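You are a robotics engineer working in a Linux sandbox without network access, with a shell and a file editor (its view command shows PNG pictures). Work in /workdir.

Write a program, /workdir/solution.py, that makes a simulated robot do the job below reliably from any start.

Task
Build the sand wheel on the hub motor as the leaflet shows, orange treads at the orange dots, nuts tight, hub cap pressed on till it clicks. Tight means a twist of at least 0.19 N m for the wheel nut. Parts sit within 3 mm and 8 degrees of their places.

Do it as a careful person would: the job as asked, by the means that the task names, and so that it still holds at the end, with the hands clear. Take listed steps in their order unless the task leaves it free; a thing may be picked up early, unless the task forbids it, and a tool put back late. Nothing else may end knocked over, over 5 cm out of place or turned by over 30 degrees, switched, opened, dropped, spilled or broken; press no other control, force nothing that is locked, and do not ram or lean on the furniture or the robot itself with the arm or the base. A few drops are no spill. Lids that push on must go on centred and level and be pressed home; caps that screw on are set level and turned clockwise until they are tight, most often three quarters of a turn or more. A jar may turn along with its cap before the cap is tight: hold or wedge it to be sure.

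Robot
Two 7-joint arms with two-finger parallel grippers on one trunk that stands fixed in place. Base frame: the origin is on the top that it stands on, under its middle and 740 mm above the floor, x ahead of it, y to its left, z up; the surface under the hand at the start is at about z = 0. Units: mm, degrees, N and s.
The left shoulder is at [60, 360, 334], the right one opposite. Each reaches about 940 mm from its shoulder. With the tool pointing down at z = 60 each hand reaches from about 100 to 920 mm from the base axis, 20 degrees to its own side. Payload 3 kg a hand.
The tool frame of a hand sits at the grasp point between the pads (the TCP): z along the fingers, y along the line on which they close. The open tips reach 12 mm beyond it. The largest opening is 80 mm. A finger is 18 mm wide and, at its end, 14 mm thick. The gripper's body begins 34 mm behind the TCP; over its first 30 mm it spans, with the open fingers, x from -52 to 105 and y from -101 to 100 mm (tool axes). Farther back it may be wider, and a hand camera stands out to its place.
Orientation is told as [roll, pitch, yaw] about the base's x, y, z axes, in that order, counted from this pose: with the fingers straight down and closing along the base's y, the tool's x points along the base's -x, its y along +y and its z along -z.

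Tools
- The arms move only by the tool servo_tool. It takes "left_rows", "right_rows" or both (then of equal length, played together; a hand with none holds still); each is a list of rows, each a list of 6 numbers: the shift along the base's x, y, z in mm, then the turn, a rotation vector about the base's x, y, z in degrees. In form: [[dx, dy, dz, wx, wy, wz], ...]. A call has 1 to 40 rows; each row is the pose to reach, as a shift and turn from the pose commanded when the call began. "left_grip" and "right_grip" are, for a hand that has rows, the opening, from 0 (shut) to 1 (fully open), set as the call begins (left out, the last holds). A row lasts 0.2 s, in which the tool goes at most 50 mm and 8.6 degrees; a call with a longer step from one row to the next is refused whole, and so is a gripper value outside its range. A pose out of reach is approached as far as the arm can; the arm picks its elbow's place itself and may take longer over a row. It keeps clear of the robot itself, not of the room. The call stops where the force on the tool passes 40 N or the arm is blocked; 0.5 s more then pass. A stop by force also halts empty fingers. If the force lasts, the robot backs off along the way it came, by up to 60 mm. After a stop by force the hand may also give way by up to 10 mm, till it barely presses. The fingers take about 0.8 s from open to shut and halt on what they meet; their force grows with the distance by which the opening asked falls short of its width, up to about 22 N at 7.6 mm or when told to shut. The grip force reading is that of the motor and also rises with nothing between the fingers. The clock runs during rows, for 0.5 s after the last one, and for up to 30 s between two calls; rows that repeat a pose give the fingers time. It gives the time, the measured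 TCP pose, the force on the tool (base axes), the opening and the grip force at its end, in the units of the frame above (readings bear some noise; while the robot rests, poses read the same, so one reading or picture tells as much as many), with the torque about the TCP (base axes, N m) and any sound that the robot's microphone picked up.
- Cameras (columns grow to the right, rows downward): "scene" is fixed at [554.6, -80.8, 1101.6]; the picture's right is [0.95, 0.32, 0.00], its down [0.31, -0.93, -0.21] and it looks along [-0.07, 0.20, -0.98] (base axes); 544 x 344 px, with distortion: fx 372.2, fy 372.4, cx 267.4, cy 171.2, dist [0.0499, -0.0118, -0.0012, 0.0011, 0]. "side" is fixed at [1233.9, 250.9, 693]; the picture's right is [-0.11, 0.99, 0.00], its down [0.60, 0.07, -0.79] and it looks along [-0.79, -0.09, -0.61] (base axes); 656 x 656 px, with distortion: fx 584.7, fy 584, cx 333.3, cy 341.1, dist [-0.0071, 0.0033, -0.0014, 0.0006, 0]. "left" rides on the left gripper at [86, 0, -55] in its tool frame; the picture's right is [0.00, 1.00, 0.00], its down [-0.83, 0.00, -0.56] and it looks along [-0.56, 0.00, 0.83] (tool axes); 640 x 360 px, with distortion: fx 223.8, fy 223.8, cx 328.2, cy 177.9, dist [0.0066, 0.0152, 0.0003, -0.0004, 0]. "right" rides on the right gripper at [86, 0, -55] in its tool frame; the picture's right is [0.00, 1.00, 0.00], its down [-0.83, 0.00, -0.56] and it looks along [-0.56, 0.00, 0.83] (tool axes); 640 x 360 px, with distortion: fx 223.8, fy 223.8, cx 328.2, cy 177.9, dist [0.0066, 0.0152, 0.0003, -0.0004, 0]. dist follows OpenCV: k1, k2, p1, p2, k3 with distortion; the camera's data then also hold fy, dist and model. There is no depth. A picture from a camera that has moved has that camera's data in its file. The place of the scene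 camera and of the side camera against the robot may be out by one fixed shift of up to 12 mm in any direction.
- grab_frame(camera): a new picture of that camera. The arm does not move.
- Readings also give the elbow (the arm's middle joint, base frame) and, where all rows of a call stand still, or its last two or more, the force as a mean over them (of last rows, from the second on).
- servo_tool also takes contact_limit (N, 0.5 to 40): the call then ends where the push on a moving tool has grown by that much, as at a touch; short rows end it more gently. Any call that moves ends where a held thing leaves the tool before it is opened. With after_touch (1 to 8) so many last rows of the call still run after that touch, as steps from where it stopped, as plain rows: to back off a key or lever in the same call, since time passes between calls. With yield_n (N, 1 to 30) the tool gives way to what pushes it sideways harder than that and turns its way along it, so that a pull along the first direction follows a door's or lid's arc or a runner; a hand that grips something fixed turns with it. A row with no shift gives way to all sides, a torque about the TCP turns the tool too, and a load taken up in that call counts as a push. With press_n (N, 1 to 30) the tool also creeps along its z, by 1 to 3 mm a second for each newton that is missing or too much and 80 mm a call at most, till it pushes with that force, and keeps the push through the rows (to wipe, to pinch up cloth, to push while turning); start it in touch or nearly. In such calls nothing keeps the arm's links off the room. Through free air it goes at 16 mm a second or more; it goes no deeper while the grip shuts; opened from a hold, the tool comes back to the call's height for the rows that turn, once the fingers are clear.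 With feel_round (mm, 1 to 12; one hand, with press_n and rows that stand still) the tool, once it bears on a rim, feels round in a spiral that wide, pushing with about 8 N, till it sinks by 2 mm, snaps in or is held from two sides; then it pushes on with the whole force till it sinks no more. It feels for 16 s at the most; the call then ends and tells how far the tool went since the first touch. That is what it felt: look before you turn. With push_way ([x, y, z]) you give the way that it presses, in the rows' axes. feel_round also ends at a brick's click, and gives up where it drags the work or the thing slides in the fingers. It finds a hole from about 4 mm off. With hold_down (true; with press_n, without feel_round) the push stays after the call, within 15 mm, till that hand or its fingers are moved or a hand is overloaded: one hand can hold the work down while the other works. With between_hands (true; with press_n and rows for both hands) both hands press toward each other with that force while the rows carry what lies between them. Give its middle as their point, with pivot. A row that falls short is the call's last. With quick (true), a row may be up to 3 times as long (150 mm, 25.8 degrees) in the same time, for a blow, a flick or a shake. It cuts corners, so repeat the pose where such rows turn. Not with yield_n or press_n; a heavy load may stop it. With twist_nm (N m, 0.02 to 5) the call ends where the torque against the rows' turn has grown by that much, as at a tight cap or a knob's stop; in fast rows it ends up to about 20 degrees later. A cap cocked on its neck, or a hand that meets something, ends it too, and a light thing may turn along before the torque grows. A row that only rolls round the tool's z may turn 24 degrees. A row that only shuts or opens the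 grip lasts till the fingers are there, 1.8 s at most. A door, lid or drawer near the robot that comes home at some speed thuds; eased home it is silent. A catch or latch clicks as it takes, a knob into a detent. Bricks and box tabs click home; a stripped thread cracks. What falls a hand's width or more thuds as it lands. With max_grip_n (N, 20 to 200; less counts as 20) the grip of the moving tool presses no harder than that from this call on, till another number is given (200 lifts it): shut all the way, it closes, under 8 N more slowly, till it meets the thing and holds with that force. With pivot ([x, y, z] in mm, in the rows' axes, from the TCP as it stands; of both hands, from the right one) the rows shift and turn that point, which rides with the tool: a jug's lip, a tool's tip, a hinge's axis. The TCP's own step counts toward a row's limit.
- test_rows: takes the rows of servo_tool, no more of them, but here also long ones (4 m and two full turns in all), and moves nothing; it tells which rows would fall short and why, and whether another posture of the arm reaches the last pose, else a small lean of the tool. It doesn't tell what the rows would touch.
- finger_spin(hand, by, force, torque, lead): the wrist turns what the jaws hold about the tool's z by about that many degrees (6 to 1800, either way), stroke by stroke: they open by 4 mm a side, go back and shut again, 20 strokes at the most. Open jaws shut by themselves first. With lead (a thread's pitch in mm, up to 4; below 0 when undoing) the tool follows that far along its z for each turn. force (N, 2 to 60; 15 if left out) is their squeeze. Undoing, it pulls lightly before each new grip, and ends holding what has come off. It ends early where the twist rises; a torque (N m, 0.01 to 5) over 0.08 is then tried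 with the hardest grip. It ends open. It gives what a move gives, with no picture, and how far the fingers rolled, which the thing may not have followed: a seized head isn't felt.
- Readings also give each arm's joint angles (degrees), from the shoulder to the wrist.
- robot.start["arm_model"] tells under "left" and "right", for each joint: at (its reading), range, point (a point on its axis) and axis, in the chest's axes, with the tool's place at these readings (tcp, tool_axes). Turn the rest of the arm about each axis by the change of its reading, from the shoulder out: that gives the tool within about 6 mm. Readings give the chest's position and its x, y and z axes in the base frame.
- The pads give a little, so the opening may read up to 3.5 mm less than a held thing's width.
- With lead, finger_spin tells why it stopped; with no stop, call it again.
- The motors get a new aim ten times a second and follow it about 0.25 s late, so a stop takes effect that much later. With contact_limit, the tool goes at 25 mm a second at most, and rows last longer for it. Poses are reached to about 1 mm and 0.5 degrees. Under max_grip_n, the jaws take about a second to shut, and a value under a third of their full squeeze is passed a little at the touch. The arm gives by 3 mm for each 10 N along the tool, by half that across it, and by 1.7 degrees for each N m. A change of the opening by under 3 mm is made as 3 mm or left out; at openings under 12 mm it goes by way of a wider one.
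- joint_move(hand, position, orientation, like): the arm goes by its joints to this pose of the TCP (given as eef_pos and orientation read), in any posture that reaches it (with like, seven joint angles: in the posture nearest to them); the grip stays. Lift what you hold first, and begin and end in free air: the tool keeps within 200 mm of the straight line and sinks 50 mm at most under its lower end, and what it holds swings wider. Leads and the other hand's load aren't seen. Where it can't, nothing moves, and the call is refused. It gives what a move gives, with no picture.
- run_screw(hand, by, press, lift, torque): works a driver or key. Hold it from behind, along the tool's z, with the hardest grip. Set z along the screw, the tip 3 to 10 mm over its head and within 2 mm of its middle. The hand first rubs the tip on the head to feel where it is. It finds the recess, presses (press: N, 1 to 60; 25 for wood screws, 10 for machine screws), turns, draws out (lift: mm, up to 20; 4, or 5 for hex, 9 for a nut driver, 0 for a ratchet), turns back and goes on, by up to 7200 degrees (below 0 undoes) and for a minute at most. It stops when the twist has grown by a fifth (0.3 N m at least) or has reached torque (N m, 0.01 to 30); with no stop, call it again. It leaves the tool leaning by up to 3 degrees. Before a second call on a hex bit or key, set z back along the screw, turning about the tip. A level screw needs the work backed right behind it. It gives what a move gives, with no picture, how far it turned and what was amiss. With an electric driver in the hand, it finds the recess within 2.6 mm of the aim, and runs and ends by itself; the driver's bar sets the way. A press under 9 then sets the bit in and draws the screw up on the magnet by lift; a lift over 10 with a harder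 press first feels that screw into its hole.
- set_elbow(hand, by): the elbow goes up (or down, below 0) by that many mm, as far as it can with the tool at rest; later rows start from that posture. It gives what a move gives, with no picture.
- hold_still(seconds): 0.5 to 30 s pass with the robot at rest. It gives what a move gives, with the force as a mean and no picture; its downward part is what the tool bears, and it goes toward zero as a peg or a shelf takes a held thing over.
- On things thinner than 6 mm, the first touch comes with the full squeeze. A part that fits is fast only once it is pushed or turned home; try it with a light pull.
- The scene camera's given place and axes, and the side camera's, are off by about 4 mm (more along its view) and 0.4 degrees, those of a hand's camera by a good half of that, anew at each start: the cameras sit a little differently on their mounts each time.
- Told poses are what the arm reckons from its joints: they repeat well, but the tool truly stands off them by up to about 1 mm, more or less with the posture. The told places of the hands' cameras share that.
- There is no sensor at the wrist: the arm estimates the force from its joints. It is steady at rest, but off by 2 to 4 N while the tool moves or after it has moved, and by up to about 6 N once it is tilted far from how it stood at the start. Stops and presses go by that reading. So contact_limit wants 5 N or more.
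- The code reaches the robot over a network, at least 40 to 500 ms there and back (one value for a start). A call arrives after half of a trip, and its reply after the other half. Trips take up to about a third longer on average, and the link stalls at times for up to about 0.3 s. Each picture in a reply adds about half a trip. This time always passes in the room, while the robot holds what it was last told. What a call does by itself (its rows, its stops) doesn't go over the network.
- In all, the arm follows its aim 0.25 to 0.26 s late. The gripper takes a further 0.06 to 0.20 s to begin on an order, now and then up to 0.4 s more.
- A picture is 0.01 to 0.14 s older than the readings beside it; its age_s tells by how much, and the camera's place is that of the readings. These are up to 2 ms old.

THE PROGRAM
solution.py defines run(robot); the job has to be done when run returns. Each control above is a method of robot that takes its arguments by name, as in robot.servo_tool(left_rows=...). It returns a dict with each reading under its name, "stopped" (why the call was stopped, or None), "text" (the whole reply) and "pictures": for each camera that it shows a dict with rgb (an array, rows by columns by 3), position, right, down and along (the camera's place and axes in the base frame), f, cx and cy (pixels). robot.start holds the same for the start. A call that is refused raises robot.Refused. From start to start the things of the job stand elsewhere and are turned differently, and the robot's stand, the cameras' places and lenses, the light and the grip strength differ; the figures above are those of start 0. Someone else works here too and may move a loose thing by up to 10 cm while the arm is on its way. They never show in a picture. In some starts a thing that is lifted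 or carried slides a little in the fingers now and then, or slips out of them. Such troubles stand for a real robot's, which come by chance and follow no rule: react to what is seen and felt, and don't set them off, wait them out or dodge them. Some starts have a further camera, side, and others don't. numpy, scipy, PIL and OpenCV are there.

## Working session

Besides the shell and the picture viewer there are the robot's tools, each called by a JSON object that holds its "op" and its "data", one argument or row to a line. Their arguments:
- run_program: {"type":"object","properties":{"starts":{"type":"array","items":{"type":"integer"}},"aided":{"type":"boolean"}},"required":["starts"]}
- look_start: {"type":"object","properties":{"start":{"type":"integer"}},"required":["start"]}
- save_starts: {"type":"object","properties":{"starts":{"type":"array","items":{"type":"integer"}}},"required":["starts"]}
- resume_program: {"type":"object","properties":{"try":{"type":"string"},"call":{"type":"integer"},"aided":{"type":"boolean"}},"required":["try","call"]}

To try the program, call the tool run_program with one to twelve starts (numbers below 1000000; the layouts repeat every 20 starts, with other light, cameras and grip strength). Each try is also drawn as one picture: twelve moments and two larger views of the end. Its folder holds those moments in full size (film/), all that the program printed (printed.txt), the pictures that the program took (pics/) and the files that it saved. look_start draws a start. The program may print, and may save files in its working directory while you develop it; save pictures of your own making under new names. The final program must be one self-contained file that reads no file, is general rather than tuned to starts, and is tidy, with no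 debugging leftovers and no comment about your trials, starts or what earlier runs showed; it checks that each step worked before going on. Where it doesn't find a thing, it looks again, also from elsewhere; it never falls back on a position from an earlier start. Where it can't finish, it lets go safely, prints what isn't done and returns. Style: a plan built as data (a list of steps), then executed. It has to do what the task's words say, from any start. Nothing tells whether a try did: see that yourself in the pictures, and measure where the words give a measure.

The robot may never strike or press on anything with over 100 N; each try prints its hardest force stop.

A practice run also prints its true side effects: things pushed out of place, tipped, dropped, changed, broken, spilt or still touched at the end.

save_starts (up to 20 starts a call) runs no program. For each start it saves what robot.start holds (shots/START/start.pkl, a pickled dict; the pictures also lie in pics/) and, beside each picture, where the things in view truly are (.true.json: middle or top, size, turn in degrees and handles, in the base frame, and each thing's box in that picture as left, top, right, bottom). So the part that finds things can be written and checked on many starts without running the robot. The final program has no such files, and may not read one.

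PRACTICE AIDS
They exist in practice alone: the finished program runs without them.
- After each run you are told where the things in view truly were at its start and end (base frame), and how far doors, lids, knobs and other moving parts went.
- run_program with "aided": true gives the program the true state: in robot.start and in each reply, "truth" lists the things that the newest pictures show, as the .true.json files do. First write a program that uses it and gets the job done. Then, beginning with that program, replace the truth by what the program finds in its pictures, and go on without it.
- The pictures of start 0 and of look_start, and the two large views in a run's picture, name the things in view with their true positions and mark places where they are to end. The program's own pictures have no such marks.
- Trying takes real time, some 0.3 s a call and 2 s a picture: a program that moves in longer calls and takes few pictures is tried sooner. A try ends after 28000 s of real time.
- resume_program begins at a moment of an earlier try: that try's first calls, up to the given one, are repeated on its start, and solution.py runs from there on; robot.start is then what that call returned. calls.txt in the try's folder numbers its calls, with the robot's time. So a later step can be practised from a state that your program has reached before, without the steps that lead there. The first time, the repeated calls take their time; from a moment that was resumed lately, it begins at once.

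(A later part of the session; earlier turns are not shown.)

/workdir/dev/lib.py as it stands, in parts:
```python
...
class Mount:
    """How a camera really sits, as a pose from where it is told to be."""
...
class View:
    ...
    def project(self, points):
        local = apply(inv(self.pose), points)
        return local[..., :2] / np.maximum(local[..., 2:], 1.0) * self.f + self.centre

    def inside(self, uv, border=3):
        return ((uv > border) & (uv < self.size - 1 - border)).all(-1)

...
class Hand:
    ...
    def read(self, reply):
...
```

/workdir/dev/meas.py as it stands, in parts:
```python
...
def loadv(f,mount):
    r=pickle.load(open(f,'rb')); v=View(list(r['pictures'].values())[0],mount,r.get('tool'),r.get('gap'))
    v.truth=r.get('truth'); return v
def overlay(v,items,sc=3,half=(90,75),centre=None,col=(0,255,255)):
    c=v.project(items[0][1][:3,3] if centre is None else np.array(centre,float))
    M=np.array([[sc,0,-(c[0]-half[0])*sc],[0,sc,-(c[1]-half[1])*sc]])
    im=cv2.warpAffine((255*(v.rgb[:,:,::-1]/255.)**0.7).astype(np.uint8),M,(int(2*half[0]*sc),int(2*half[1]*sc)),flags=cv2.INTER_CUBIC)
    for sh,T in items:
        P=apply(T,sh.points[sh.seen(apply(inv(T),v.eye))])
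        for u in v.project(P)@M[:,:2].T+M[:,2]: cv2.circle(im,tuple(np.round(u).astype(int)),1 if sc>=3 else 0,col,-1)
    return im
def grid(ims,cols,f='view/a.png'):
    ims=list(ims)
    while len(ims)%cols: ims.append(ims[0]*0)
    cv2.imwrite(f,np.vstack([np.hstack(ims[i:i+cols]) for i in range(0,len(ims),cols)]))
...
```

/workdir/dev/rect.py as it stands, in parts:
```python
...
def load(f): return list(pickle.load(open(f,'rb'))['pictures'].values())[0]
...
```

```bash
cd /workdir && cat src/c_view.py src/e_arm.py
```

```text
# ---------------------------------------------------------------- pictures

class Mount:
    """How a camera really sits, as a pose from where it is told to be."""

    def __init__(self):
        self.error = np.eye(4)


def sample(image, uv):
    """The image at these (column, row) places, of any array form."""
    flat = np.asarray(uv, np.float32).reshape(-1, 2)
    padded = np.zeros((len(flat) // 1000 + 1, 1000, 2), np.float32)
    padded.reshape(-1, 2)[:len(flat)] = flat
    values = cv2.remap(image, padded, None, cv2.INTER_LINEAR, borderMode=cv2.BORDER_REPLICATE)
    return values.reshape(-1, *image.shape[2:])[:len(flat)].reshape(*uv.shape[:-1], *image.shape[2:])


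class View:
    """A picture without distortion, with its camera's pose."""

    def __init__(self, picture, mount, tool=None, gap=None):
        self.f, self.centre = picture["f"], np.array([picture["cx"], picture["cy"]])
        lens = np.array([[self.f, 0, picture["cx"]], [0, self.f, picture["cy"]], [0, 0, 1]])
        real = lens.copy()
        real[1, 1] = picture.get("fy", self.f)
        self.size = np.array(picture["rgb"].shape[1::-1])
        maps = cv2.initUndistortRectifyMap(real, np.array(picture.get("dist", np.zeros(5)), float),
                                           None, lens, tuple(self.size), cv2.CV_32FC1)
        self.rgb = cv2.remap(picture["rgb"], *maps, cv2.INTER_CUBIC, borderMode=cv2.BORDER_REPLICATE)
        self.soft = cv2.GaussianBlur(self.rgb.astype(np.float32), (0, 0), 0.6)
        self.told = frame(picture["position"], picture["along"], picture["down"])
        self.mount, self.tool, self.gap = mount, tool, gap
        self.screens = np.zeros((0, 14, 4)) if tool is None else moved(tool, gripper(gap))

    @property
    def pose(self):
        return self.told @ self.mount.error

    @property
    def eye(self):
        return self.pose[:3, 3]

    def project(self, points):
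        local = apply(inv(self.pose), points)
        return local[..., :2] / np.maximum(local[..., 2:], 1.0) * self.f + self.centre

    def inside(self, uv, border=3):
        return ((uv > border) & (uv < self.size - 1 - border)).all(-1)

    def edge_offsets(self, uv, normals, reach):
        """Along each normal: how many pixels off the likeliest edge is, and how plain it is."""
        steps = np.arange(-np.ceil(reach) - 2, np.ceil(reach) + 2.1, 0.5)
        line = uv[:, None] + steps[:, None] * normals[:, None]
        beside = normals[:, None, ::-1] * [-1.2, 1.2]
        colours = sum(sample(self.soft, line + k * beside) for k in (-1, 0, 1)) / 3
        change = np.linalg.norm(colours[:, 2:] - colours[:, :-2], axis=2)
        level = colours[:, 1:-1].mean(2)
        plain = change / (change + 4 + 0.07 * level)
        peak = (change[:, 1:-1] >= change[:, :-2]) & (change[:, 1:-1] > change[:, 2:])
        merit = peak * plain[:, 1:-1] ** 2 * np.exp(-0.5 * (steps[2:-2] / reach) ** 2)
        rows, best = np.arange(len(uv)), merit.argmax(1) + 1
        before, top, after = (change[rows, best + k] for k in (-1, 0, 1))
        fine = np.clip(0.5 * (before - after) / np.minimum(before - 2 * top + after, -1e-6), -1, 1)
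        return steps[best + 1] + 0.5 * fine, plain[rows, best] * (merit.max(1) > 0)

    def match(self, shape, pose, reach, screens=()):
        """The shape's visible edge points, their normals in the picture and the edges found."""
        eye = self.eye
        shown = shape.seen(apply(inv(pose), eye))
        points = apply(pose, shape.points[shown])
        uv = self.project(points)
        along = self.project(points + 0.5 * shape.tangents[shown] @ pose[:3, :3].T) - uv
        scale = self.f / np.linalg.norm(points - eye, axis=1)
        keep = self.inside(uv) & (np.linalg.norm(along, axis=1) > 0.12 * scale)
        keep &= ~hidden(self.screens, points, eye) & ~hidden(screens, points, eye)
        normals = unit(along[keep])[:, ::-1] * [-1, 1]
        if not keep.any():
            return points[keep], normals, np.zeros(0), np.zeros(0)
        return points[keep], normals, *self.edge_offsets(uv[keep], normals, reach)

    def slopes(self, points, normals):
        """Pixels along each normal for each mm that its point moves, in the camera's axes."""
        local = apply(inv(self.pose), points)
        depth = local[:, 2:]
        return local, np.c_[normals, -np.sum(normals * local[:, :2], 1) / depth[:, 0]] * self.f / depth


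def finger_blocks(gap):
    """Both fingers in the tool's frame."""
    finger = np.vstack([box(-9, 9, 0, 14, 11, 12), box(-10.5, 10.5, 0, 26, -34, -24)])
    return [(finger + [0, gap / 2, 0]) * [1, side, 1] for side in (1, -1)]


def gripper(gap):
    """The hand as solids in the tool's frame: the two fingers first."""
    return np.array([solid(block) for block in finger_blocks(gap)])


def fit(shape, pose, views, reaches=(5, 3, 2, 1.5, 1, 1), give=(30, 30), screens=()):
    """Shift and turn a shape until its edges lie on those in the views.

    give holds how far (mm, degrees) it is expected to stray, as two or as six numbers.
    Returns the pose and the share of its edges that were found there."""
    start = pose
    stiff = np.diag(np.repeat(give, 6 // len(give)) ** -2.0)
    for reach in reaches:
        slopes, offsets, weights = [], [], []
        for view in views:
            points, normals, offset, plain = view.match(shape, pose, reach, screens)
            pull = view.slopes(points, normals)[1] @ view.pose[:3, :3].T
            slopes.append(np.c_[pull, np.radians(np.cross(points - pose[:3, 3], pull))])
            offsets.append(offset)
            weights.append(plain ** 2)
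        slope, offset, weight = (np.concatenate(x) for x in (slopes, offsets, weights))
        step = np.zeros(6)
        for _ in range(3):
            trust = 0.3 * weight / (1 + ((offset - slope @ step) / (0.5 * reach)) ** 2) / reach ** 2
            step = np.linalg.solve(slope.T * trust @ slope + stiff,
                                   slope.T * trust @ offset - stiff @ between(start, pose))
        pose = stepped(pose, step)
    found = np.sqrt(weight) * np.exp(-0.5 * ((offset - slope @ step) / 0.8) ** 2)
    return pose, found.sum() / (len(found) + 10)


# ---------------------------------------------------------------- arms

class Trouble(Exception):
    """A step did not work; the text says what was seen or felt."""


class Kinematics:
    """One arm's joints, worked out for many poses at once, with the elbow kept up."""

    def __init__(self, start, side):
        model = start["arm_model"][side]
        chest = shift(*start["chest position"])
        chest[:3, :3] = np.transpose(start["chest axes"])
        tool = shift(*model["tcp"])
        tool[:3, :3] = np.transpose(model["tool_axes"])
        self.tool = frame(apply(chest, tool[:3, 3]), (chest @ tool)[:3, 2], (chest @ tool)[:3, 1])
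        self.points = apply(chest, model["point"])
        self.axes = unit(np.array(model["axis"]) @ chest[:3, :3].T)
        self.at = np.array(model["at"], float)
        self.low, self.high = np.array(model["range"], float).T
        self.shoulder = self.points[0]

    def forward(self, joints):
        """Tool poses, and each joint's point and axis."""
        joints = np.atleast_2d(joints)
        n = len(joints)
        spin, offset = np.tile(np.eye(3), (n, 1, 1)), np.zeros((n, 3))
        points, axes = np.zeros((n, 7, 3)), np.zeros((n, 7, 3))
        for j in range(7):
            axes[:, j] = spin @ self.axes[j]
            points[:, j] = spin @ self.points[j] + offset
            spin = spin @ Rotation.from_rotvec(
                np.outer(joints[:, j] - self.at[j], self.axes[j]), degrees=True).as_matrix()
            offset = points[:, j] - spin @ self.points[j]
        poses = np.tile(np.eye(4), (n, 1, 1))
        poses[:, :3, :3] = spin @ self.tool[:3, :3]
        poses[:, :3, 3] = spin @ self.tool[:3, 3] + offset
        return poses, points, axes

    def solve(self, poses):
        """Joint angles for tool poses, and the degrees left to the nearest joint's end."""
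        poses = np.asarray(poses).reshape(-1, 4, 4)
        joints = np.tile(self.at, (len(poses), 1))
        joints[:, [2, 4]] = 0
        wrist = poses[:, :3, 3] - 200 * poses[:, :3, 2] - self.shoulder
        bearing = np.degrees(np.arctan2(wrist[:, 1], wrist[:, 0]))
        first = heading(self.tool[:3, 3] - self.shoulder)
        joints[:, 0] += wrap(bearing - first) * np.sign(self.axes[0, 2])
        now, _, axes = self.forward(joints)
        quat = Rotation.from_matrix(now[:, :3, :3].transpose(0, 2, 1) @ poses[:, :3, :3]).as_quat()
        sense = np.sign(np.sum(axes[:, 6] * now[:, :3, 2], 1))
        joints[:, 6] += sense * 2 * np.degrees(np.arctan2(quat[:, 2], quat[:, 3]))
        free = [0, 1, 3, 4, 5, 6]
        for _ in range(25):
            now, points, axes = self.forward(joints)
            spin = Rotation.from_matrix(poses[:, :3, :3] @ now[:, :3, :3].transpose(0, 2, 1))
            error = np.c_[(poses[:, :3, 3] - now[:, :3, 3]) / 300, spin.as_rotvec()]
            lever = np.cross(axes, now[:, None, :3, 3] - points) / 300
            slope = np.concatenate([lever, axes], 2)[:, free]
            step = np.linalg.solve(slope @ slope.transpose(0, 2, 1) + 1e-3 * np.eye(6),
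                                   slope @ error[..., None])[..., 0]
            step *= np.minimum(1, 0.35 / (np.abs(step).max(1, keepdims=True) + 1e-9))
            joints[:, free] += np.degrees(step)
        middle = (self.low + self.high) / 2
        joints = middle + wrap(joints - middle)
        margin = np.minimum(joints - self.low, self.high - joints).min(1)
        return joints, np.where(np.abs(error).max(1) < 0.004, margin, -180.0)


class Hand:
    """One arm with its gripper and camera."""

    def __init__(self, robot, side):
        self.robot, self.side = robot, side
        self.arm = Kinematics(robot.start, side)
        self.mount = Mount()
        self.read(robot.start)
        self.aim = self.pose

    def read(self, reply):
        side = self.side
        self.reply = reply
        self.pose = shift(*reply[side + "_eef_pos"])
        told = Rotation.from_euler("xyz", reply[side + "_orientation"], degrees=True)
        self.pose[:3, :3] = told.as_matrix() @ FINGERS_DOWN[:3, :3]
        self.joints = np.array(reply[side + "_joint angles"], float)
        self.force = np.array(reply[side + "_ft_force"], float)
        self.gap = reply[side + "_finger_gap"]

    def play(self, poses, gap=None, **options):
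        """Run through these poses, one a row. Tells why it was stopped, if it was."""
        if gap is not None:
            options[self.side + "_grip"] = float(np.clip(gap / 80, 0, 1))
        for first in range(0, len(poses), 40):
            part = poses[first:first + 40]
            rows = [between(self.aim, pose).tolist() for pose in part]
            self.read(self.robot.servo_tool(**{self.side + "_rows": rows}, **options))
            far, turned = apart(self.pose, part[-1])
            lost = self.reply["stopped"] or "press_n" in options or far > 6 or turned > 3
            self.aim = self.pose if lost else part[-1]
            if self.reply["stopped"]:
                return self.reply["stopped"]
        return None

    def line(self, start, goal, pace=45.0):
        """Rows along a straight way, of at most pace mm each."""
        far, turned = apart(start, goal)
        n = int(max(1, np.ceil(far / pace), np.ceil(turned / 8)))
        return [stepped(start, between(start, goal) * (i + 1) / n) for i in range(n)]

    def sweep(self, start, goal):
        """Rows along the way that the joints allow, kept from sagging between the two poses."""
        joints, margin = self.arm.solve([start, goal])
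        far, turned = apart(start, goal)
        if (far < 150 and turned < 20) or margin.min() < -90:
            return self.line(start, goal)
        parts = np.linspace(0, 1, 241)
        way = self.arm.forward(joints[0] + np.outer(parts, joints[1] - joints[0]))[0]
        way[:, 2, 3] = np.maximum(way[:, 2, 3], start[2, 3] + parts * (goal[2, 3] - start[2, 3]))
        way[0], way[-1] = start, goal
        rows = [start]
        for before, pose in zip(way, way[1:]):
            far, turned = apart(rows[-1], pose)
            if far > 45 or turned > 8.2:
                rows.append(before)
        return rows[1:] + [goal]

    def go(self, *goals, gap=None):
        """Through free air, by way of these poses."""
        rows = []
        for start, goal in zip((self.aim,) + goals, goals):
            rows += self.sweep(start, goal)
        stop = self.play(rows + rows[-1:], gap)
        if stop or apart(self.pose, goals[-1])[0] > 8:
            raise Trouble(f"the {self.side} hand did not get to {goals[-1][:3, 3].round()}: {stop}")

    def look(self):
        picture = self.robot.grab_frame(camera=self.side)["pictures"][self.side]
        return View(picture, self.mount, self.pose, self.gap)
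```

```bash
cd /workdir && cat dev/build.sh dev/devtools.py dev/meas.py dev/m2.py dev/t3.py dev/mont.py
```

```text
#!/bin/bash
# build.sh [test.py] : solution.py = library (+ a dev run())
cd /workdir; cat src/[a-y]_*.py > dev/lib.py
if [ -n "$1" ]; then cat dev/lib.py dev/devtools.py $1 > solution.py; else cat dev/lib.py src/z_*.py > solution.py; fi

import pickle, time
def keep(hand,name):
    r=hand.robot.grab_frame(camera=hand.side)
    pickle.dump(dict(pictures=r['pictures'],tool=hand.pose,gap=hand.gap,side=hand.side,truth=r.get('truth')),open(name+'.pkl','wb'))
def at(x,y,z,yaw=0,pitch=0): return shift(x,y,z)@turn(z=yaw)@turn(y=pitch)@FINGERS_DOWN
exec(open('/workdir/dev/lib.py').read())
import pickle
from scipy.optimize import least_squares
np.set_printoptions(precision=2,suppress=True,linewidth=170)
def loadv(f,mount):
    r=pickle.load(open(f,'rb')); v=View(list(r['pictures'].values())[0],mount,r.get('tool'),r.get('gap'))
    v.truth=r.get('truth'); return v
def overlay(v,items,sc=3,half=(90,75),centre=None,col=(0,255,255)):
    c=v.project(items[0][1][:3,3] if centre is None else np.array(centre,float))
    M=np.array([[sc,0,-(c[0]-half[0])*sc],[0,sc,-(c[1]-half[1])*sc]])
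    im=cv2.warpAffine((255*(v.rgb[:,:,::-1]/255.)**0.7).astype(np.uint8),M,(int(2*half[0]*sc),int(2*half[1]*sc)),flags=cv2.INTER_CUBIC)
    for sh,T in items:
        P=apply(T,sh.points[sh.seen(apply(inv(T),v.eye))])
        for u in v.project(P)@M[:,:2].T+M[:,2]: cv2.circle(im,tuple(np.round(u).astype(int)),1 if sc>=3 else 0,col,-1)
    return im
def grid(ims,cols,f='view/a.png'):
    ims=list(ims)
    while len(ims)%cols: ims.append(ims[0]*0)
    cv2.imwrite(f,np.vstack([np.hstack(ims[i:i+cols]) for i in range(0,len(ims),cols)]))
def measure(build,par,obs,free,reaches=(5,4,3,2,1.5,1,1,1),vs=(0.5,0.08),ms=(2.5,.3)):
    """obs: list of [pose, views]; fits shape params, poses, mounts, per view jitter"""
    par=dict(par); views=list({id(v):v for o in obs for v in o[1]}.values()); mounts=list({id(v.mount):v.mount for v in views}.values())
    told0=[v.told.copy() for v in views]; jit=np.zeros((len(views),6)); me=np.array([between(np.eye(4),m.error) for m in mounts])
    vi={id(v):i for i,v in enumerate(views)}; mi={id(m):i for i,m in enumerate(mounts)}
    for reach in reaches:
        sh=build(**par); dP=[]
        for k in free:
            s2=build(**{**par,k:par[k]+1e-4}); dP.append((s2.points-sh.points)/1e-4 if len(s2.points)==len(sh.points) else 0*sh.points)
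        dP=np.array(dP).reshape(len(free),len(sh.points),3); tree=cKDTree(sh.points)
        n=len(free)+6*(len(obs)+len(mounts)+len(views)); A=[];b=[];w=[]
        for oi,(T,vv) in enumerate(obs):
            for v in vv:
                P,N,off,pl=v.match(sh,T,reach); idx=tree.query(apply(inv(T),P))[1]
                loc,g=v.slopes(P,N); G=g@v.pose[:3,:3].T; J=np.zeros((len(P),n))
                J[:,:len(free)]=np.einsum('knc,nc->nk',dP[:,idx],G@T[:3,:3])
                k=len(free)+6*oi; J[:,k:k+6]=np.c_[G,np.radians(np.cross(P-T[:3,3],G))]
                cam=-np.c_[g,np.radians(np.cross(loc,g))]
                k=len(free)+6*(len(obs)+mi[id(v.mount)]); J[:,k:k+6]=cam
                k=len(free)+6*(len(obs)+len(mounts)+vi[id(v)]); J[:,k:k+6]=cam
                A.append(J);b.append(off);w.append(pl**2)
        A,b,w=np.vstack(A),np.concatenate(b),np.concatenate(w)
        S=np.r_[[1/3.**2]*len(free),[1/20.**2]*6*len(obs),np.tile(np.repeat(ms,3)**-2.,len(mounts)),np.tile(np.repeat(vs,3)**-2.,len(views))]
        x0=np.r_[np.zeros(len(free)+6*len(obs)),me.ravel(),jit.ravel()]; x=np.zeros(n)
        for _ in range(4):
            t=w/(1+((b-A@x)/(0.4*reach))**2)/reach**2
            x=np.linalg.solve(A.T*t@A+np.diag(S),A.T*t@b-S*x0)
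        for i,k in enumerate(free): par[k]+=x[i]
        x2=x[len(free):].reshape(-1,6)
        for i,o in enumerate(obs): o[0]=stepped(o[0],x2[i])
        me+=x2[len(obs):len(obs)+len(mounts)]; jit+=x2[len(obs)+len(mounts):]
        for m,e in zip(mounts,me): m.error=stepped(np.eye(4),e)
        for v,t0,e in zip(views,told0,jit): v.told=t0@stepped(np.eye(4),e)
    print('median res',np.median(np.abs(b-A@x)).round(2),{k:round(float(v),2) for k,v in par.items()}); print('mounts',me,'\njitter rms',jit.std(0))
    return par
exec(open('/workdir/dev/meas.py').read())
def tread(ri=62,ro=78,half=19.5,h=25,tx=0,tt=3,tw=13,tl=8,rc=16.5,ey=-17,ey2=-11,ez=19,ez2=24,ay=17,ai=9.5,rcb=0):
    a=np.linspace(-half,half,7); c=np.array([70.5,0,0])
    ring=np.vstack([polar(ro,a),polar(ri,a[::-1])])-c
    body=[ring+[0,0,z] for z in(-h,h)]
    tab=[np.array([[tx-tt,-tw,z],[tx+tt,-tw,z],[tx+tt,tw,z],[tx-tt,tw,z]]) for z in(-h-tl,-h)]
    V=np.array([[ay,0],[ey2,ez2],[ey,ez],[ai,0],[ey,-ez],[ey2,-ez2]],float)
    foot=np.c_[np.sqrt(ro**2-V[:,0]**2)-70.5,V]; crest=np.c_[rc-rcb*V[:,0]**2/100,V]
    blocks=[np.vstack([b[[i,i+2,11-i,13-i]] for b in body]) for i in(0,2,4)]+[np.vstack(tab)]
    blocks+=[np.vstack([crest[k],np.c_[[4]*4,V[k]]]) for k in([0,1,2,3],[3,4,5,0])]
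    return Shape([edges_of(body),edges_of(tab),edges_of([foot,crest])],blocks)

import inspect
def defaults(f): return {k:float(v.default) for k,v in inspect.signature(f).parameters.items()}
def slotted(R=82,sr=70.5,sw=13.5,st=3.8,hr=44,h=3.8,br=44,b=12,dr=57,d=4,bo=20,bi=12,bh=20,t=8):
    e=[lathe([(R,-t),(R,0)],sides=120),lathe([(bo,0),(bo,bh),(bi,bh),(bi,bh-.01)])]
    e+=[outline(apply(turn(z=a),[[sr-st,-sw,0],[sr+st,-sw,0],[sr+st,sw,0],[sr-st,sw,0]])) for a in range(0,360,40)]
    for a in(0,120,240): e+=[circle(h,polar(hr,a)),circle(b,polar(br,a+60)),circle(d,polar(dr,a))]
    return Shape(e,[drum(bo,0,bh)])
def blue(R=82,hr=44,h=3.8,br=44,b=12,bo=16,bi=11.5,bh=15,t=8):
    e=[lathe([(R,-t),(R,0)],sides=120),lathe([(bo,0),(bo,bh),(bi,bh),(bi,bh-.01)])]
    for a in(0,120,240): e+=[circle(h,polar(hr,a)),circle(b,polar(br,a+60))]
    return Shape(e,[drum(bo,0,bh)])
def motor(fr=54,fz=38,sr=44,s=3,top=118,pr=11,pz=46,pl=65,pt=6):
    e=[lathe([(fr,fz-6),(fr,fz)],sides=90),lathe([(pr,fz),(pr,pz)]),outline([[-pl,-pl,pt],[pl,-pl,pt],[pl,pl,pt],[-pl,pl,pt]])]
    for a in(0,120,240): e+=[lathe([(s,fz),(s,top)],*polar(sr,a)[:2],sides=16)]
    return Shape(e,[drum(fr,10,fz)])
if __name__=='__main__':
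  m=Mount(); d='runs/004_start17/'
  LV=lambda *ns:[loadv(d+n+'.pkl',m) for n in ns]
  ims=[]
  obs=[[shift(712,-38,19)@turn(z=110),LV('rim_obl','tr_holder','tr_holder2','over1')]]
  p=defaults(slotted); p=measure(slotted,p,obs,[k for k in p if k!='R']); print(obs[0][0][:3]); ims+=[overlay(v,[(slotted(**p),obs[0][0])],2,(150,130)) for v in obs[0][1][:2]]
  obs=[[shift(188,-38,19)@turn(z=75),LV('blue','blue2','over2','mot_obl')]]
  p=defaults(blue); p=measure(blue,p,obs,[k for k in p if k!='R']); print(obs[0][0][:3]); ims+=[overlay(v,[(blue(**p),obs[0][0])],2,(150,130)) for v in obs[0][1][1:2]]
  obs=[[shift(450,10,11)@turn(z=90),LV('mot_top','mot_obl','over1','over2')]]
  p=defaults(motor); p=measure(motor,p,obs,[k for k in p if k not in('pl','pt')]); print(obs[0][0][:3]); ims+=[overlay(v,[(motor(**p),obs[0][0])],2,(150,130),(450,10,60)) for v in obs[0][1][:2]]
  obs=[[frame([602,234,12],polar(1,71),polar(1,-19)),LV('tr_ly','tr_ly2','tr_ly3','tr_ly4')],[shift(687,86,45.5)@turn(z=90),LV('rim_obl','tr_holder2','over1')]]
  p=defaults(tread); p.update(ri=62.5,ro=78,half=19.45,h=24.65,rc=16.8,ey=-15.3,ey2=-9.4,ez=23.8,ez2=23.8,ay=15.1,ai=9.4,rcb=.6)
  p=measure(tread,p,obs,[k for k in p if k not in('ro','tt')],(4,3,2,1.5,1,1)); print(obs[0][0][:3],obs[1][0][:3]);ims+=[overlay(v,[(tread(**p),obs[1][0])],2,(150,130)) for v in obs[1][1][1:2]]
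  grid(ims,3)
def run(robot):
    L,R=Hand(robot,'left'),Hand(robot,'right')
    def v(H,name,*a):
        T=at(*a); rows=H.sweep(H.aim,T)
        r=robot.test_rows(**{H.side+'_rows':[between(H.aim,x).tolist() for x in rows[:40]]})['text']
        if 'every row' not in r: print(name,a,r[:150]); return
        H.go(T); keep(H,name)
    L.go(at(430,380,330))
    v(R,'R0',450,-30,300,90,20)
    tr={t['name']:t for t in pickle.load(open('R0.pkl','rb'))['truth']}
    x,y,_=tr['slotted rim']['centre']
    for i,yaw in enumerate((120,20,-80)): v(R,f'Rc{i}',x-10,y,130,yaw,0)
    R.go(at(x-10,y,180,0))
    for i,a in enumerate([(660,90,180,70,0),(540,110,180,90,10),(400,120,180,90,10),(270,110,180,110,10),(170,70,170,110,0)]): v(R,f'Rs{i}',*a)
    R.go(at(300,0,250,60),at(430,-300,380,30))
    for i,a in enumerate([(790,180,180,-90,10),(680,180,180,-90,15),(560,170,180,-90,15),(420,170,180,-90,15),(290,180,180,-170,20)]): v(L,f'Ls{i}',*a)
    x,y,_=tr['outer rim']['centre']
    L.go(at(300,80,200,-140))
    for i,yaw in enumerate((-200,-100,0)): v(L,f'Lc{i}',x+45,y+10,130,yaw,0)
import sys,cv2,pickle,numpy as np
# usage: mont.py dir cols scale name[:x0,y0,x1,y1] ...
d=sys.argv[1]; cols=int(sys.argv[2]); sc=float(sys.argv[3]); ims=[]
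for a in sys.argv[4:]:
    n,_,c=a.partition(':')
    if n.endswith('.png') or n.endswith('.jpg'): im=cv2.imread(f'{d}/{n}')
    else:
        r=pickle.load(open(f'{d}/{n}.pkl','rb')); im=list(r['pictures'].values())[0]['rgb'][:,:,::-1]
    if c:
        x0,y0,x1,y1=map(int,c.split(',')); im=im[y0:y1,x0:x1]
    im=cv2.resize(im,None,fx=sc,fy=sc,interpolation=cv2.INTER_CUBIC if sc>=1 else cv2.INTER_AREA)
    cv2.putText(im,n,(3,14),0,0.5,(0,255,255),1); ims.append(im)
H=max(i.shape[0] for i in ims); W=max(i.shape[1] for i in ims)
ims=[cv2.copyMakeBorder(i,0,H-i.shape[0],0,W-i.shape[1],0) for i in ims]
while len(ims)%cols: ims.append(ims[0]*0)
cv2.imwrite('/workdir/view/a.png',np.vstack([np.hstack(ims[i:i+cols]) for i in range(0,len(ims),cols)]))
```

View /workdir/start0/pics/000_scene.png

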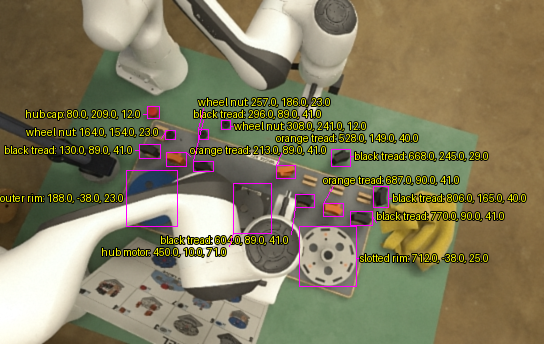

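View /workdir/start0/pics/000_side.png

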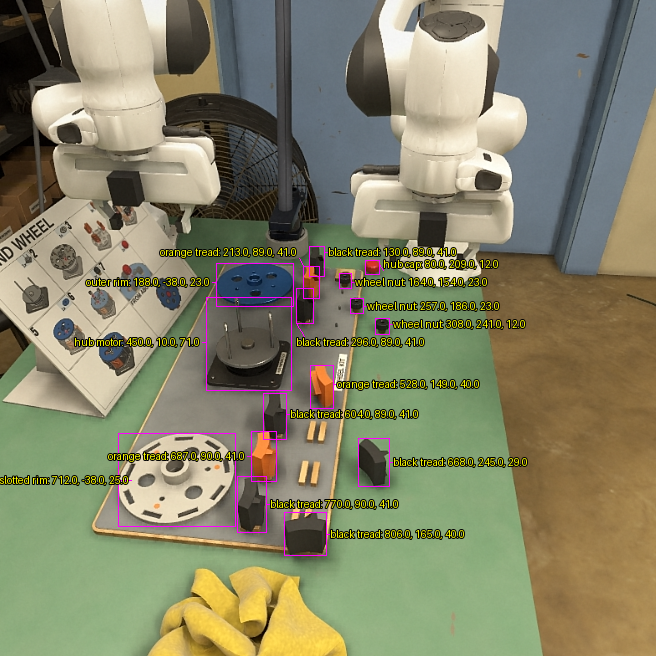

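```bash
cd /workdir && python3 -c "
import json,glob
for s in range(20):
    t=json.load(open(f'shots/{s}/pics/000_scene.true.json')) if glob.glob(f'shots/{s}/pics/000_scene.true.json') else None
    if t is None: print(glob.glob(f'shots/{s}/*'),glob.glob(f'shots/{s}/pics/*')); break
    if s==0: print(json.dumps(t)[:2500])
"
```

```text
{"time_s": 0.0, "things": [{"name": "slotted rim", "centre": [712.0, -38.0, 25.0], "size": [164.0, 164.0, 28.0], "yaw": -160.0, "tilt": 0, "foot_top_z": [11.0, 39.0], "box": [299, 226, 356, 286]}, {"name": "orange tread", "centre": [687.0, 90.0, 41.0], "size": [28.0, 52.0, 58.0], "yaw": 90.0, "tilt": 0, "foot_top_z": [13.0, 70.0], "box": [323, 203, 343, 216]}, {"name": "black tread", "centre": [770.0, 90.0, 41.0], "size": [28.0, 52.0, 58.0], "yaw": 90.0, "tilt": 0, "foot_top_z": [13.0, 70.0], "box": [350, 211, 372, 225]}, {"name": "black tread", "centre": [604.0, 89.0, 41.0], "size": [28.0, 52.0, 58.0], "yaw": 90.0, "tilt": 0, "foot_top_z": [13.0, 70.0], "box": [295, 194, 314, 207]}, {"name": "orange tread", "centre": [528.0, 149.0, 40.0], "size": [28.0, 52.0, 58.0], "yaw": -65.0, "tilt": 0, "foot_top_z": [11.0, 69.0], "box": [276, 165, 295, 178]}, {"name": "black tread", "centre": [806.0, 165.0, 40.0], "size": [28.0, 52.0, 58.0], "yaw": -171.0, "tilt": 0, "foot_top_z": [11.0, 69.0], "box": [373, 186, 388, 207]}, {"name": "black tread", "centre": [668.0, 245.0, 29.0], "size": [28.0, 52.0, 58.0], "yaw": 127.0, "tilt": 0, "foot_top_z": [0.0, 58.0], "box": [331, 149, 350, 166]}, {"name": "orange tread", "centre": [213.0, 89.0, 41.0], "size": [28.0, 52.0, 58.0], "yaw": 90.0, "tilt": 0, "foot_top_z": [13.0, 70.0], "box": [166, 152, 186, 166]}, {"name": "black tread", "centre": [296.0, 89.0, 41.0], "size": [28.0, 52.0, 58.0], "yaw": 90.0, "tilt":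 0, "foot_top_z": [13.0, 70.0], "box": [193, 161, 213, 171]}, {"name": "black tread", "centre": [130.0, 89.0, 41.0], "size": [28.0, 52.0, 58.0], "yaw": 90.0, "tilt": 0, "foot_top_z": [13.0, 70.0], "box": [139, 144, 160, 158]}, {"name": "outer rim", "centre": [188.0, -38.0, 23.0], "size": [164.0, 164.0, 23.0], "yaw": 165.0, "tilt": 0, "foot_top_z": [11.0, 34.0], "box": [126, 170, 177, 226]}, {"name": "wheel nut", "centre": [308.0, 241.0, 12.0], "size": [25.0, 25.0, 24.0], "yaw": 136.0, "tilt": 0, "foot_top_z": [0.0, 24.0], "box": [221, 120, 230, 129]}, {"name": "wheel nut", "centre": [257.0, 186.0, 23.0], "size": [25.0, 25.0, 24.0], "yaw": -176.0, "tilt": 0, "foot_top_z": [11.0, 35.0], "box": [198, 129, 208, 139]}, {"name": "wheel nut", "centre": [164.0, 154.0, 23.0], "size": [25.0, 25.0, 24.0], "yaw": -145.0, "tilt": 0, "foot_top_z": [11.0, 35.0], "box": [165, 130, 175, 139]}, {"name": "hub cap", "centre": [80.0, 209.0, 12.0], "size": [33.0, 33.0, 24.0], "yaw": 163.0, "tilt": 0, "foot_top_z": [0.0, 24.0], "box": [147, 10
```

```bash
cd /workdir && python3 -c "
import json,glob
for s in range(20):
    T={}
    for f in sorted(glob.glob(f'shots/{s}/pics/*.true.json')):
        for t in json.load(open(f))['things']:
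            T[(t['name'],tuple(t['centre']))]=t
    o=[]
    for (n,c),t in sorted(T.items()):
        k={'black tread':'B','orange tread':'O','wheel nut':'N','hub cap':'C'}.get(n)
        if not k: continue
        hold = k in 'BO' and t['tilt']<3 and abs(t['yaw']-90)<3 and abs(c[2]-41)<1.1 and (abs(c[1]-89.5)<2 or abs(c[1]-155.5)<2)
        o.append(f'{k}h({c[0]:.0f},{c[1]:.0f})' if hold else f'{k}({c[0]:.0f},{c[1]:.0f},{c[2]:.0f} y{t[\"yaw\"]:.0f} t{t[\"tilt\"]})' if k in 'BO' else f'{k}({c[0]:.0f},{c[1]:.0f},{c[2]:.0f} t{t[\"tilt\"]})')
    print(s,' '.join(o))
"
```

```text
0 Bh(130,89) Bh(296,89) Bh(604,89) B(668,245,29 y127 t0) Bh(770,90) B(806,165,40 y-171 t0) C(80,209,12 t0) Oh(213,89) O(528,149,40 y-65 t0) Oh(687,90) N(164,154,23 t0) N(257,186,23 t0) N(308,241,12 t0)
1 Bh(130,89) Bh(296,89) Bh(604,89) B(721,206,18 y-114 t105) Bh(770,89) B(776,241,14 y-99 t90) C(53,194,12 t0) Oh(213,89) O(570,239,14 y-14 t90) Oh(687,89) N(208,221,12 t0) N(230,130,23 t0) N(278,203,12 t0)
2 Bh(130,89) Bh(296,89) B(552,53,40 y-160 t0) B(698,244,24 y9 t90) B(750,235,14 y149 t90) Bh(770,90) C(71,176,12 t0) Oh(213,89) O(636,175,40 y-123 t0) Oh(687,90) N(170,143,23 t0) N(258,249,12 t0) N(297,174,23 t0)
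3 Bh(130,89) B(322,43,40 y19 t0) B(556,39,40 y-177 t0) B(655,225,14 y-124 t90) Bh(770,89) B(866,189,15 y99 t90) C(138,247,12 t180) Oh(213,89) O(599,212,29 y114 t0) Oh(687,89) N(218,252,12 t0) N(277,128,23 t0) N(302,181,23 t0)
4 Bh(130,89) Bh(296,89) B(554,89,40 y32 t0) B(707,297,14 y91 t90) Bh(770,89) B(789,215,16 y89 t93) C(128,208,12 t0) Oh(213,89) O(532,233,29 y-49 t0) Oh(687,89) N(186,179,23 t0) N(230,239,12 t180) N(298,181,23 t0)
5 Bh(130,89) Bh(296,89) Bh(604,89) B(618,247,14 y96 t90) B(765,210,29 y90 t0) Bh(770,90) C(43,138,12 t180) Oh(213,89) O(537,246,29 y-116 t0) O(682,132,32 y-94 t69) N(202,182,23 t0) N(253,248,12 t0) N(315,152,23 t0)
6 Bh(130,89) Bh(296,89) B(571,61,40 y-157 t0) B(671,232,14 y180 t90) Bh(770,90) B(807,170,40 y-170 t0) C(66,125,12 t0) Oh(213,89) O(618,209,29 y-135 t3) Oh(687,90) N(195,226,12 t0) N(255,152,23 t0) N(295,140,23 t0)
7 Bh(130,89) Bh(296,89) B(537,98,25 y-168 t90) B(682,246,14 y134 t90) B(734,242,14 y15 t90) Bh(770,89) C(73,232,12 t0) Oh(213,89) O(479,234,14 y-95 t90) Oh(687,89) N(221,209,12 t0) N(260,134,23 t0) N(315,152,23 t0)
8 Bh(130,89) Bh(296,89) B(570,50,40 y-118 t0) B(660,199,33 y-40 t55) B(740,208,16 y-12 t94) Bh(770,89) C(147,204,14 t13) Oh(213,89) O(621,224,18 y-104 t104) Oh(687,89) N(212,206,12 t0) N(239,159,23 t0) N(312,235,12 t0)
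9 Bh(130,89) Bh(296,89) B(558,57,40 y49 t0) B(729,115,31 y58 t71) B(736,239,14 y-176 t90) B(770,89,41 y93 t0) C(42,161,12 t0) Oh(213,89) O(575,204,16 y-58 t93) Oh(685,88) N(218,211,12 t0) N(277,220,12 t0) N(315,152,23 t0)
10 Bh(130,89) Bh(296,89) B(559,62,40 y-56 t0) B(650,223,29 y-62 t0) Bh(770,89) B(808,257,14 y101 t90) C(161,236,12 t0) Oh(213,89) O(535,165,25 y-46 t90) Oh(687,89) N(217,214,12 t0) N(268,149,23 t0) N(295,235,12 t0)
11 Bh(180,89) Bh(346,89) B(589,74,26 y132 t84) Bh(737,155) Bh(820,89) Bh(820,155) C(127,165,14 t14) Oh(263,89) O(609,247,29 y-58 t0) Oh(737,89) N(228,238,12 t180) N(307,168,23 t0) N(361,186,23 t0)
12 Bh(130,89) Bh(296,89) Bh(604,89) B(637,174,40 y160 t0) Bh(770,89) B(810,155,40 y-3 t0) C(104,214,12 t0) Oh(213,89) O(607,252,29 y146 t0) Oh(687,89) N(171,235,12 t0) N(270,241,12 t0) N(304,161,23 t0)
13 Bh(130,89) Bh(296,89) Bh(604,89) B(670,209,29 y-106 t0) B(765,248,14 y5 t90) Bh(770,89) C(109,227,12 t0) Oh(213,89) O(532,117,40 y140 t0) Oh(687,89) N(196,188,23 t0) N(245,252,12 t180) N(315,241,12 t0)
14 Bh(130,89) B(357,75,25 y10 t90) B(559,70,40 y-80 t2) B(635,125,25 y-170 t89) B(757,214,20 y127 t93) Bh(770,90) C(33,172,12 t180) Oh(213,89) O(542,129,25 y173 t90) Oh(687,90) N(213,208,12 t0) N(292,236,12 t0) N(315,152,23 t0)
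15 Bh(130,89) B(352,65,25 y-146 t90) Bh(604,89) B(731,245,14 y70 t90) B(775,243,24 y-179 t90) B(787,113,40 y-17 t3) C(77,180,14 t14) Oh(213,89) O(630,237,29 y92 t0) Oh(687,90) N(195,152,23 t0) N(240,202,12 t0) N(310,132,23 t0)
16 Bh(180,89) Bh(346,89) Bh(654,89) B(738,189,23 y-133 t103) B(800,248,14 y-100 t90) Bh(820,89) C(169,212,12 t0) Oh(263,89) O(680,254,14 y-150 t90) O(740,131,34 y-92 t59) N(270,223,12 t0) N(318,238,12 t0) N(349,163,23 t0)
17 Bh(130,89) Bh(296,89) B(556,65,40 y137 t0) B(663,211,29 y69 t0) Bh(770,89) B(799,187,40 y103 t0) C(80,235,12 t0) Oh(213,89) O(601,230,14 y71 t90) Oh(687,89) N(166,250,12 t0) N(273,216,12 t0) N(318,178,23 t0)
18 Bh(130,89) B(352,69,25 y21 t90) B(568,47,40 y90 t0) B(624,218,14 y-131 t90) B(716,170,31 y-118 t79) Bh(770,89) C(85,203,14 t14) Oh(213,89) O(506,151,40 y110 t0) Oh(687,89) N(157,203,12 t0) N(299,250,12 t0) N(315,152,23 t0)
19 Bh(130,89) Bh(296,89) Bh(604,89) B(660,253,14 y-18 t90) B(772,139,32 y157 t80) B(782,237,24 y-140 t90) C(83,235,12 t0) Oh(213,89) O(589,277,14 y25 t90) Oh(687,90) N(183,230,13 t90) N(255,152,23 t0) N(275,224,12 t0)
```

```bash
cd /workdir && cat > dev/crop.py <<'E'
exec(open('/workdir/dev/meas.py').read())
import glob,sys,os
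def views(s,mounts=None):
    mounts=mounts or {'left':Mount(),'right':Mount()}; V={}
    for f in sorted(glob.glob(f'runs/010_start{s}/*.pkl')):
        n=os.path.basename(f)[:-4]; V[n]=loadv(f,mounts['left' if n[0]=='L' else 'right'])
    return V
def truths(V):
    T={}
    for v in V.values():
        for t in v.truth: T[(t['name'],tuple(t['centre']))]=t
    return list(T.values())
E
python3 - <<'E'
exec(open('/workdir/dev/crop.py').read())
ims=[]
for s,name in((19,'wheel nut'),(13,'wheel nut'),(3,'hub cap'),(8,'hub cap'),(16,'hub cap')):
    V=views(s)
    for t in truths(V):
        if t['name']!=name or (name=='wheel nut' and t['tilt']<10): continue
        c=np.array(t['centre'])
        vs=sorted([v for v in V.values() if v.inside(v.project(c),15)],key=lambda v:np.linalg.norm(v.eye-c))[:4]
        for v in vs: ims.append(overlay(v,[],6,(22,22),c))
        while len(ims)%4: ims.append(ims[0]*0)
grid(ims,4)
E
```

```text
(no output)
```

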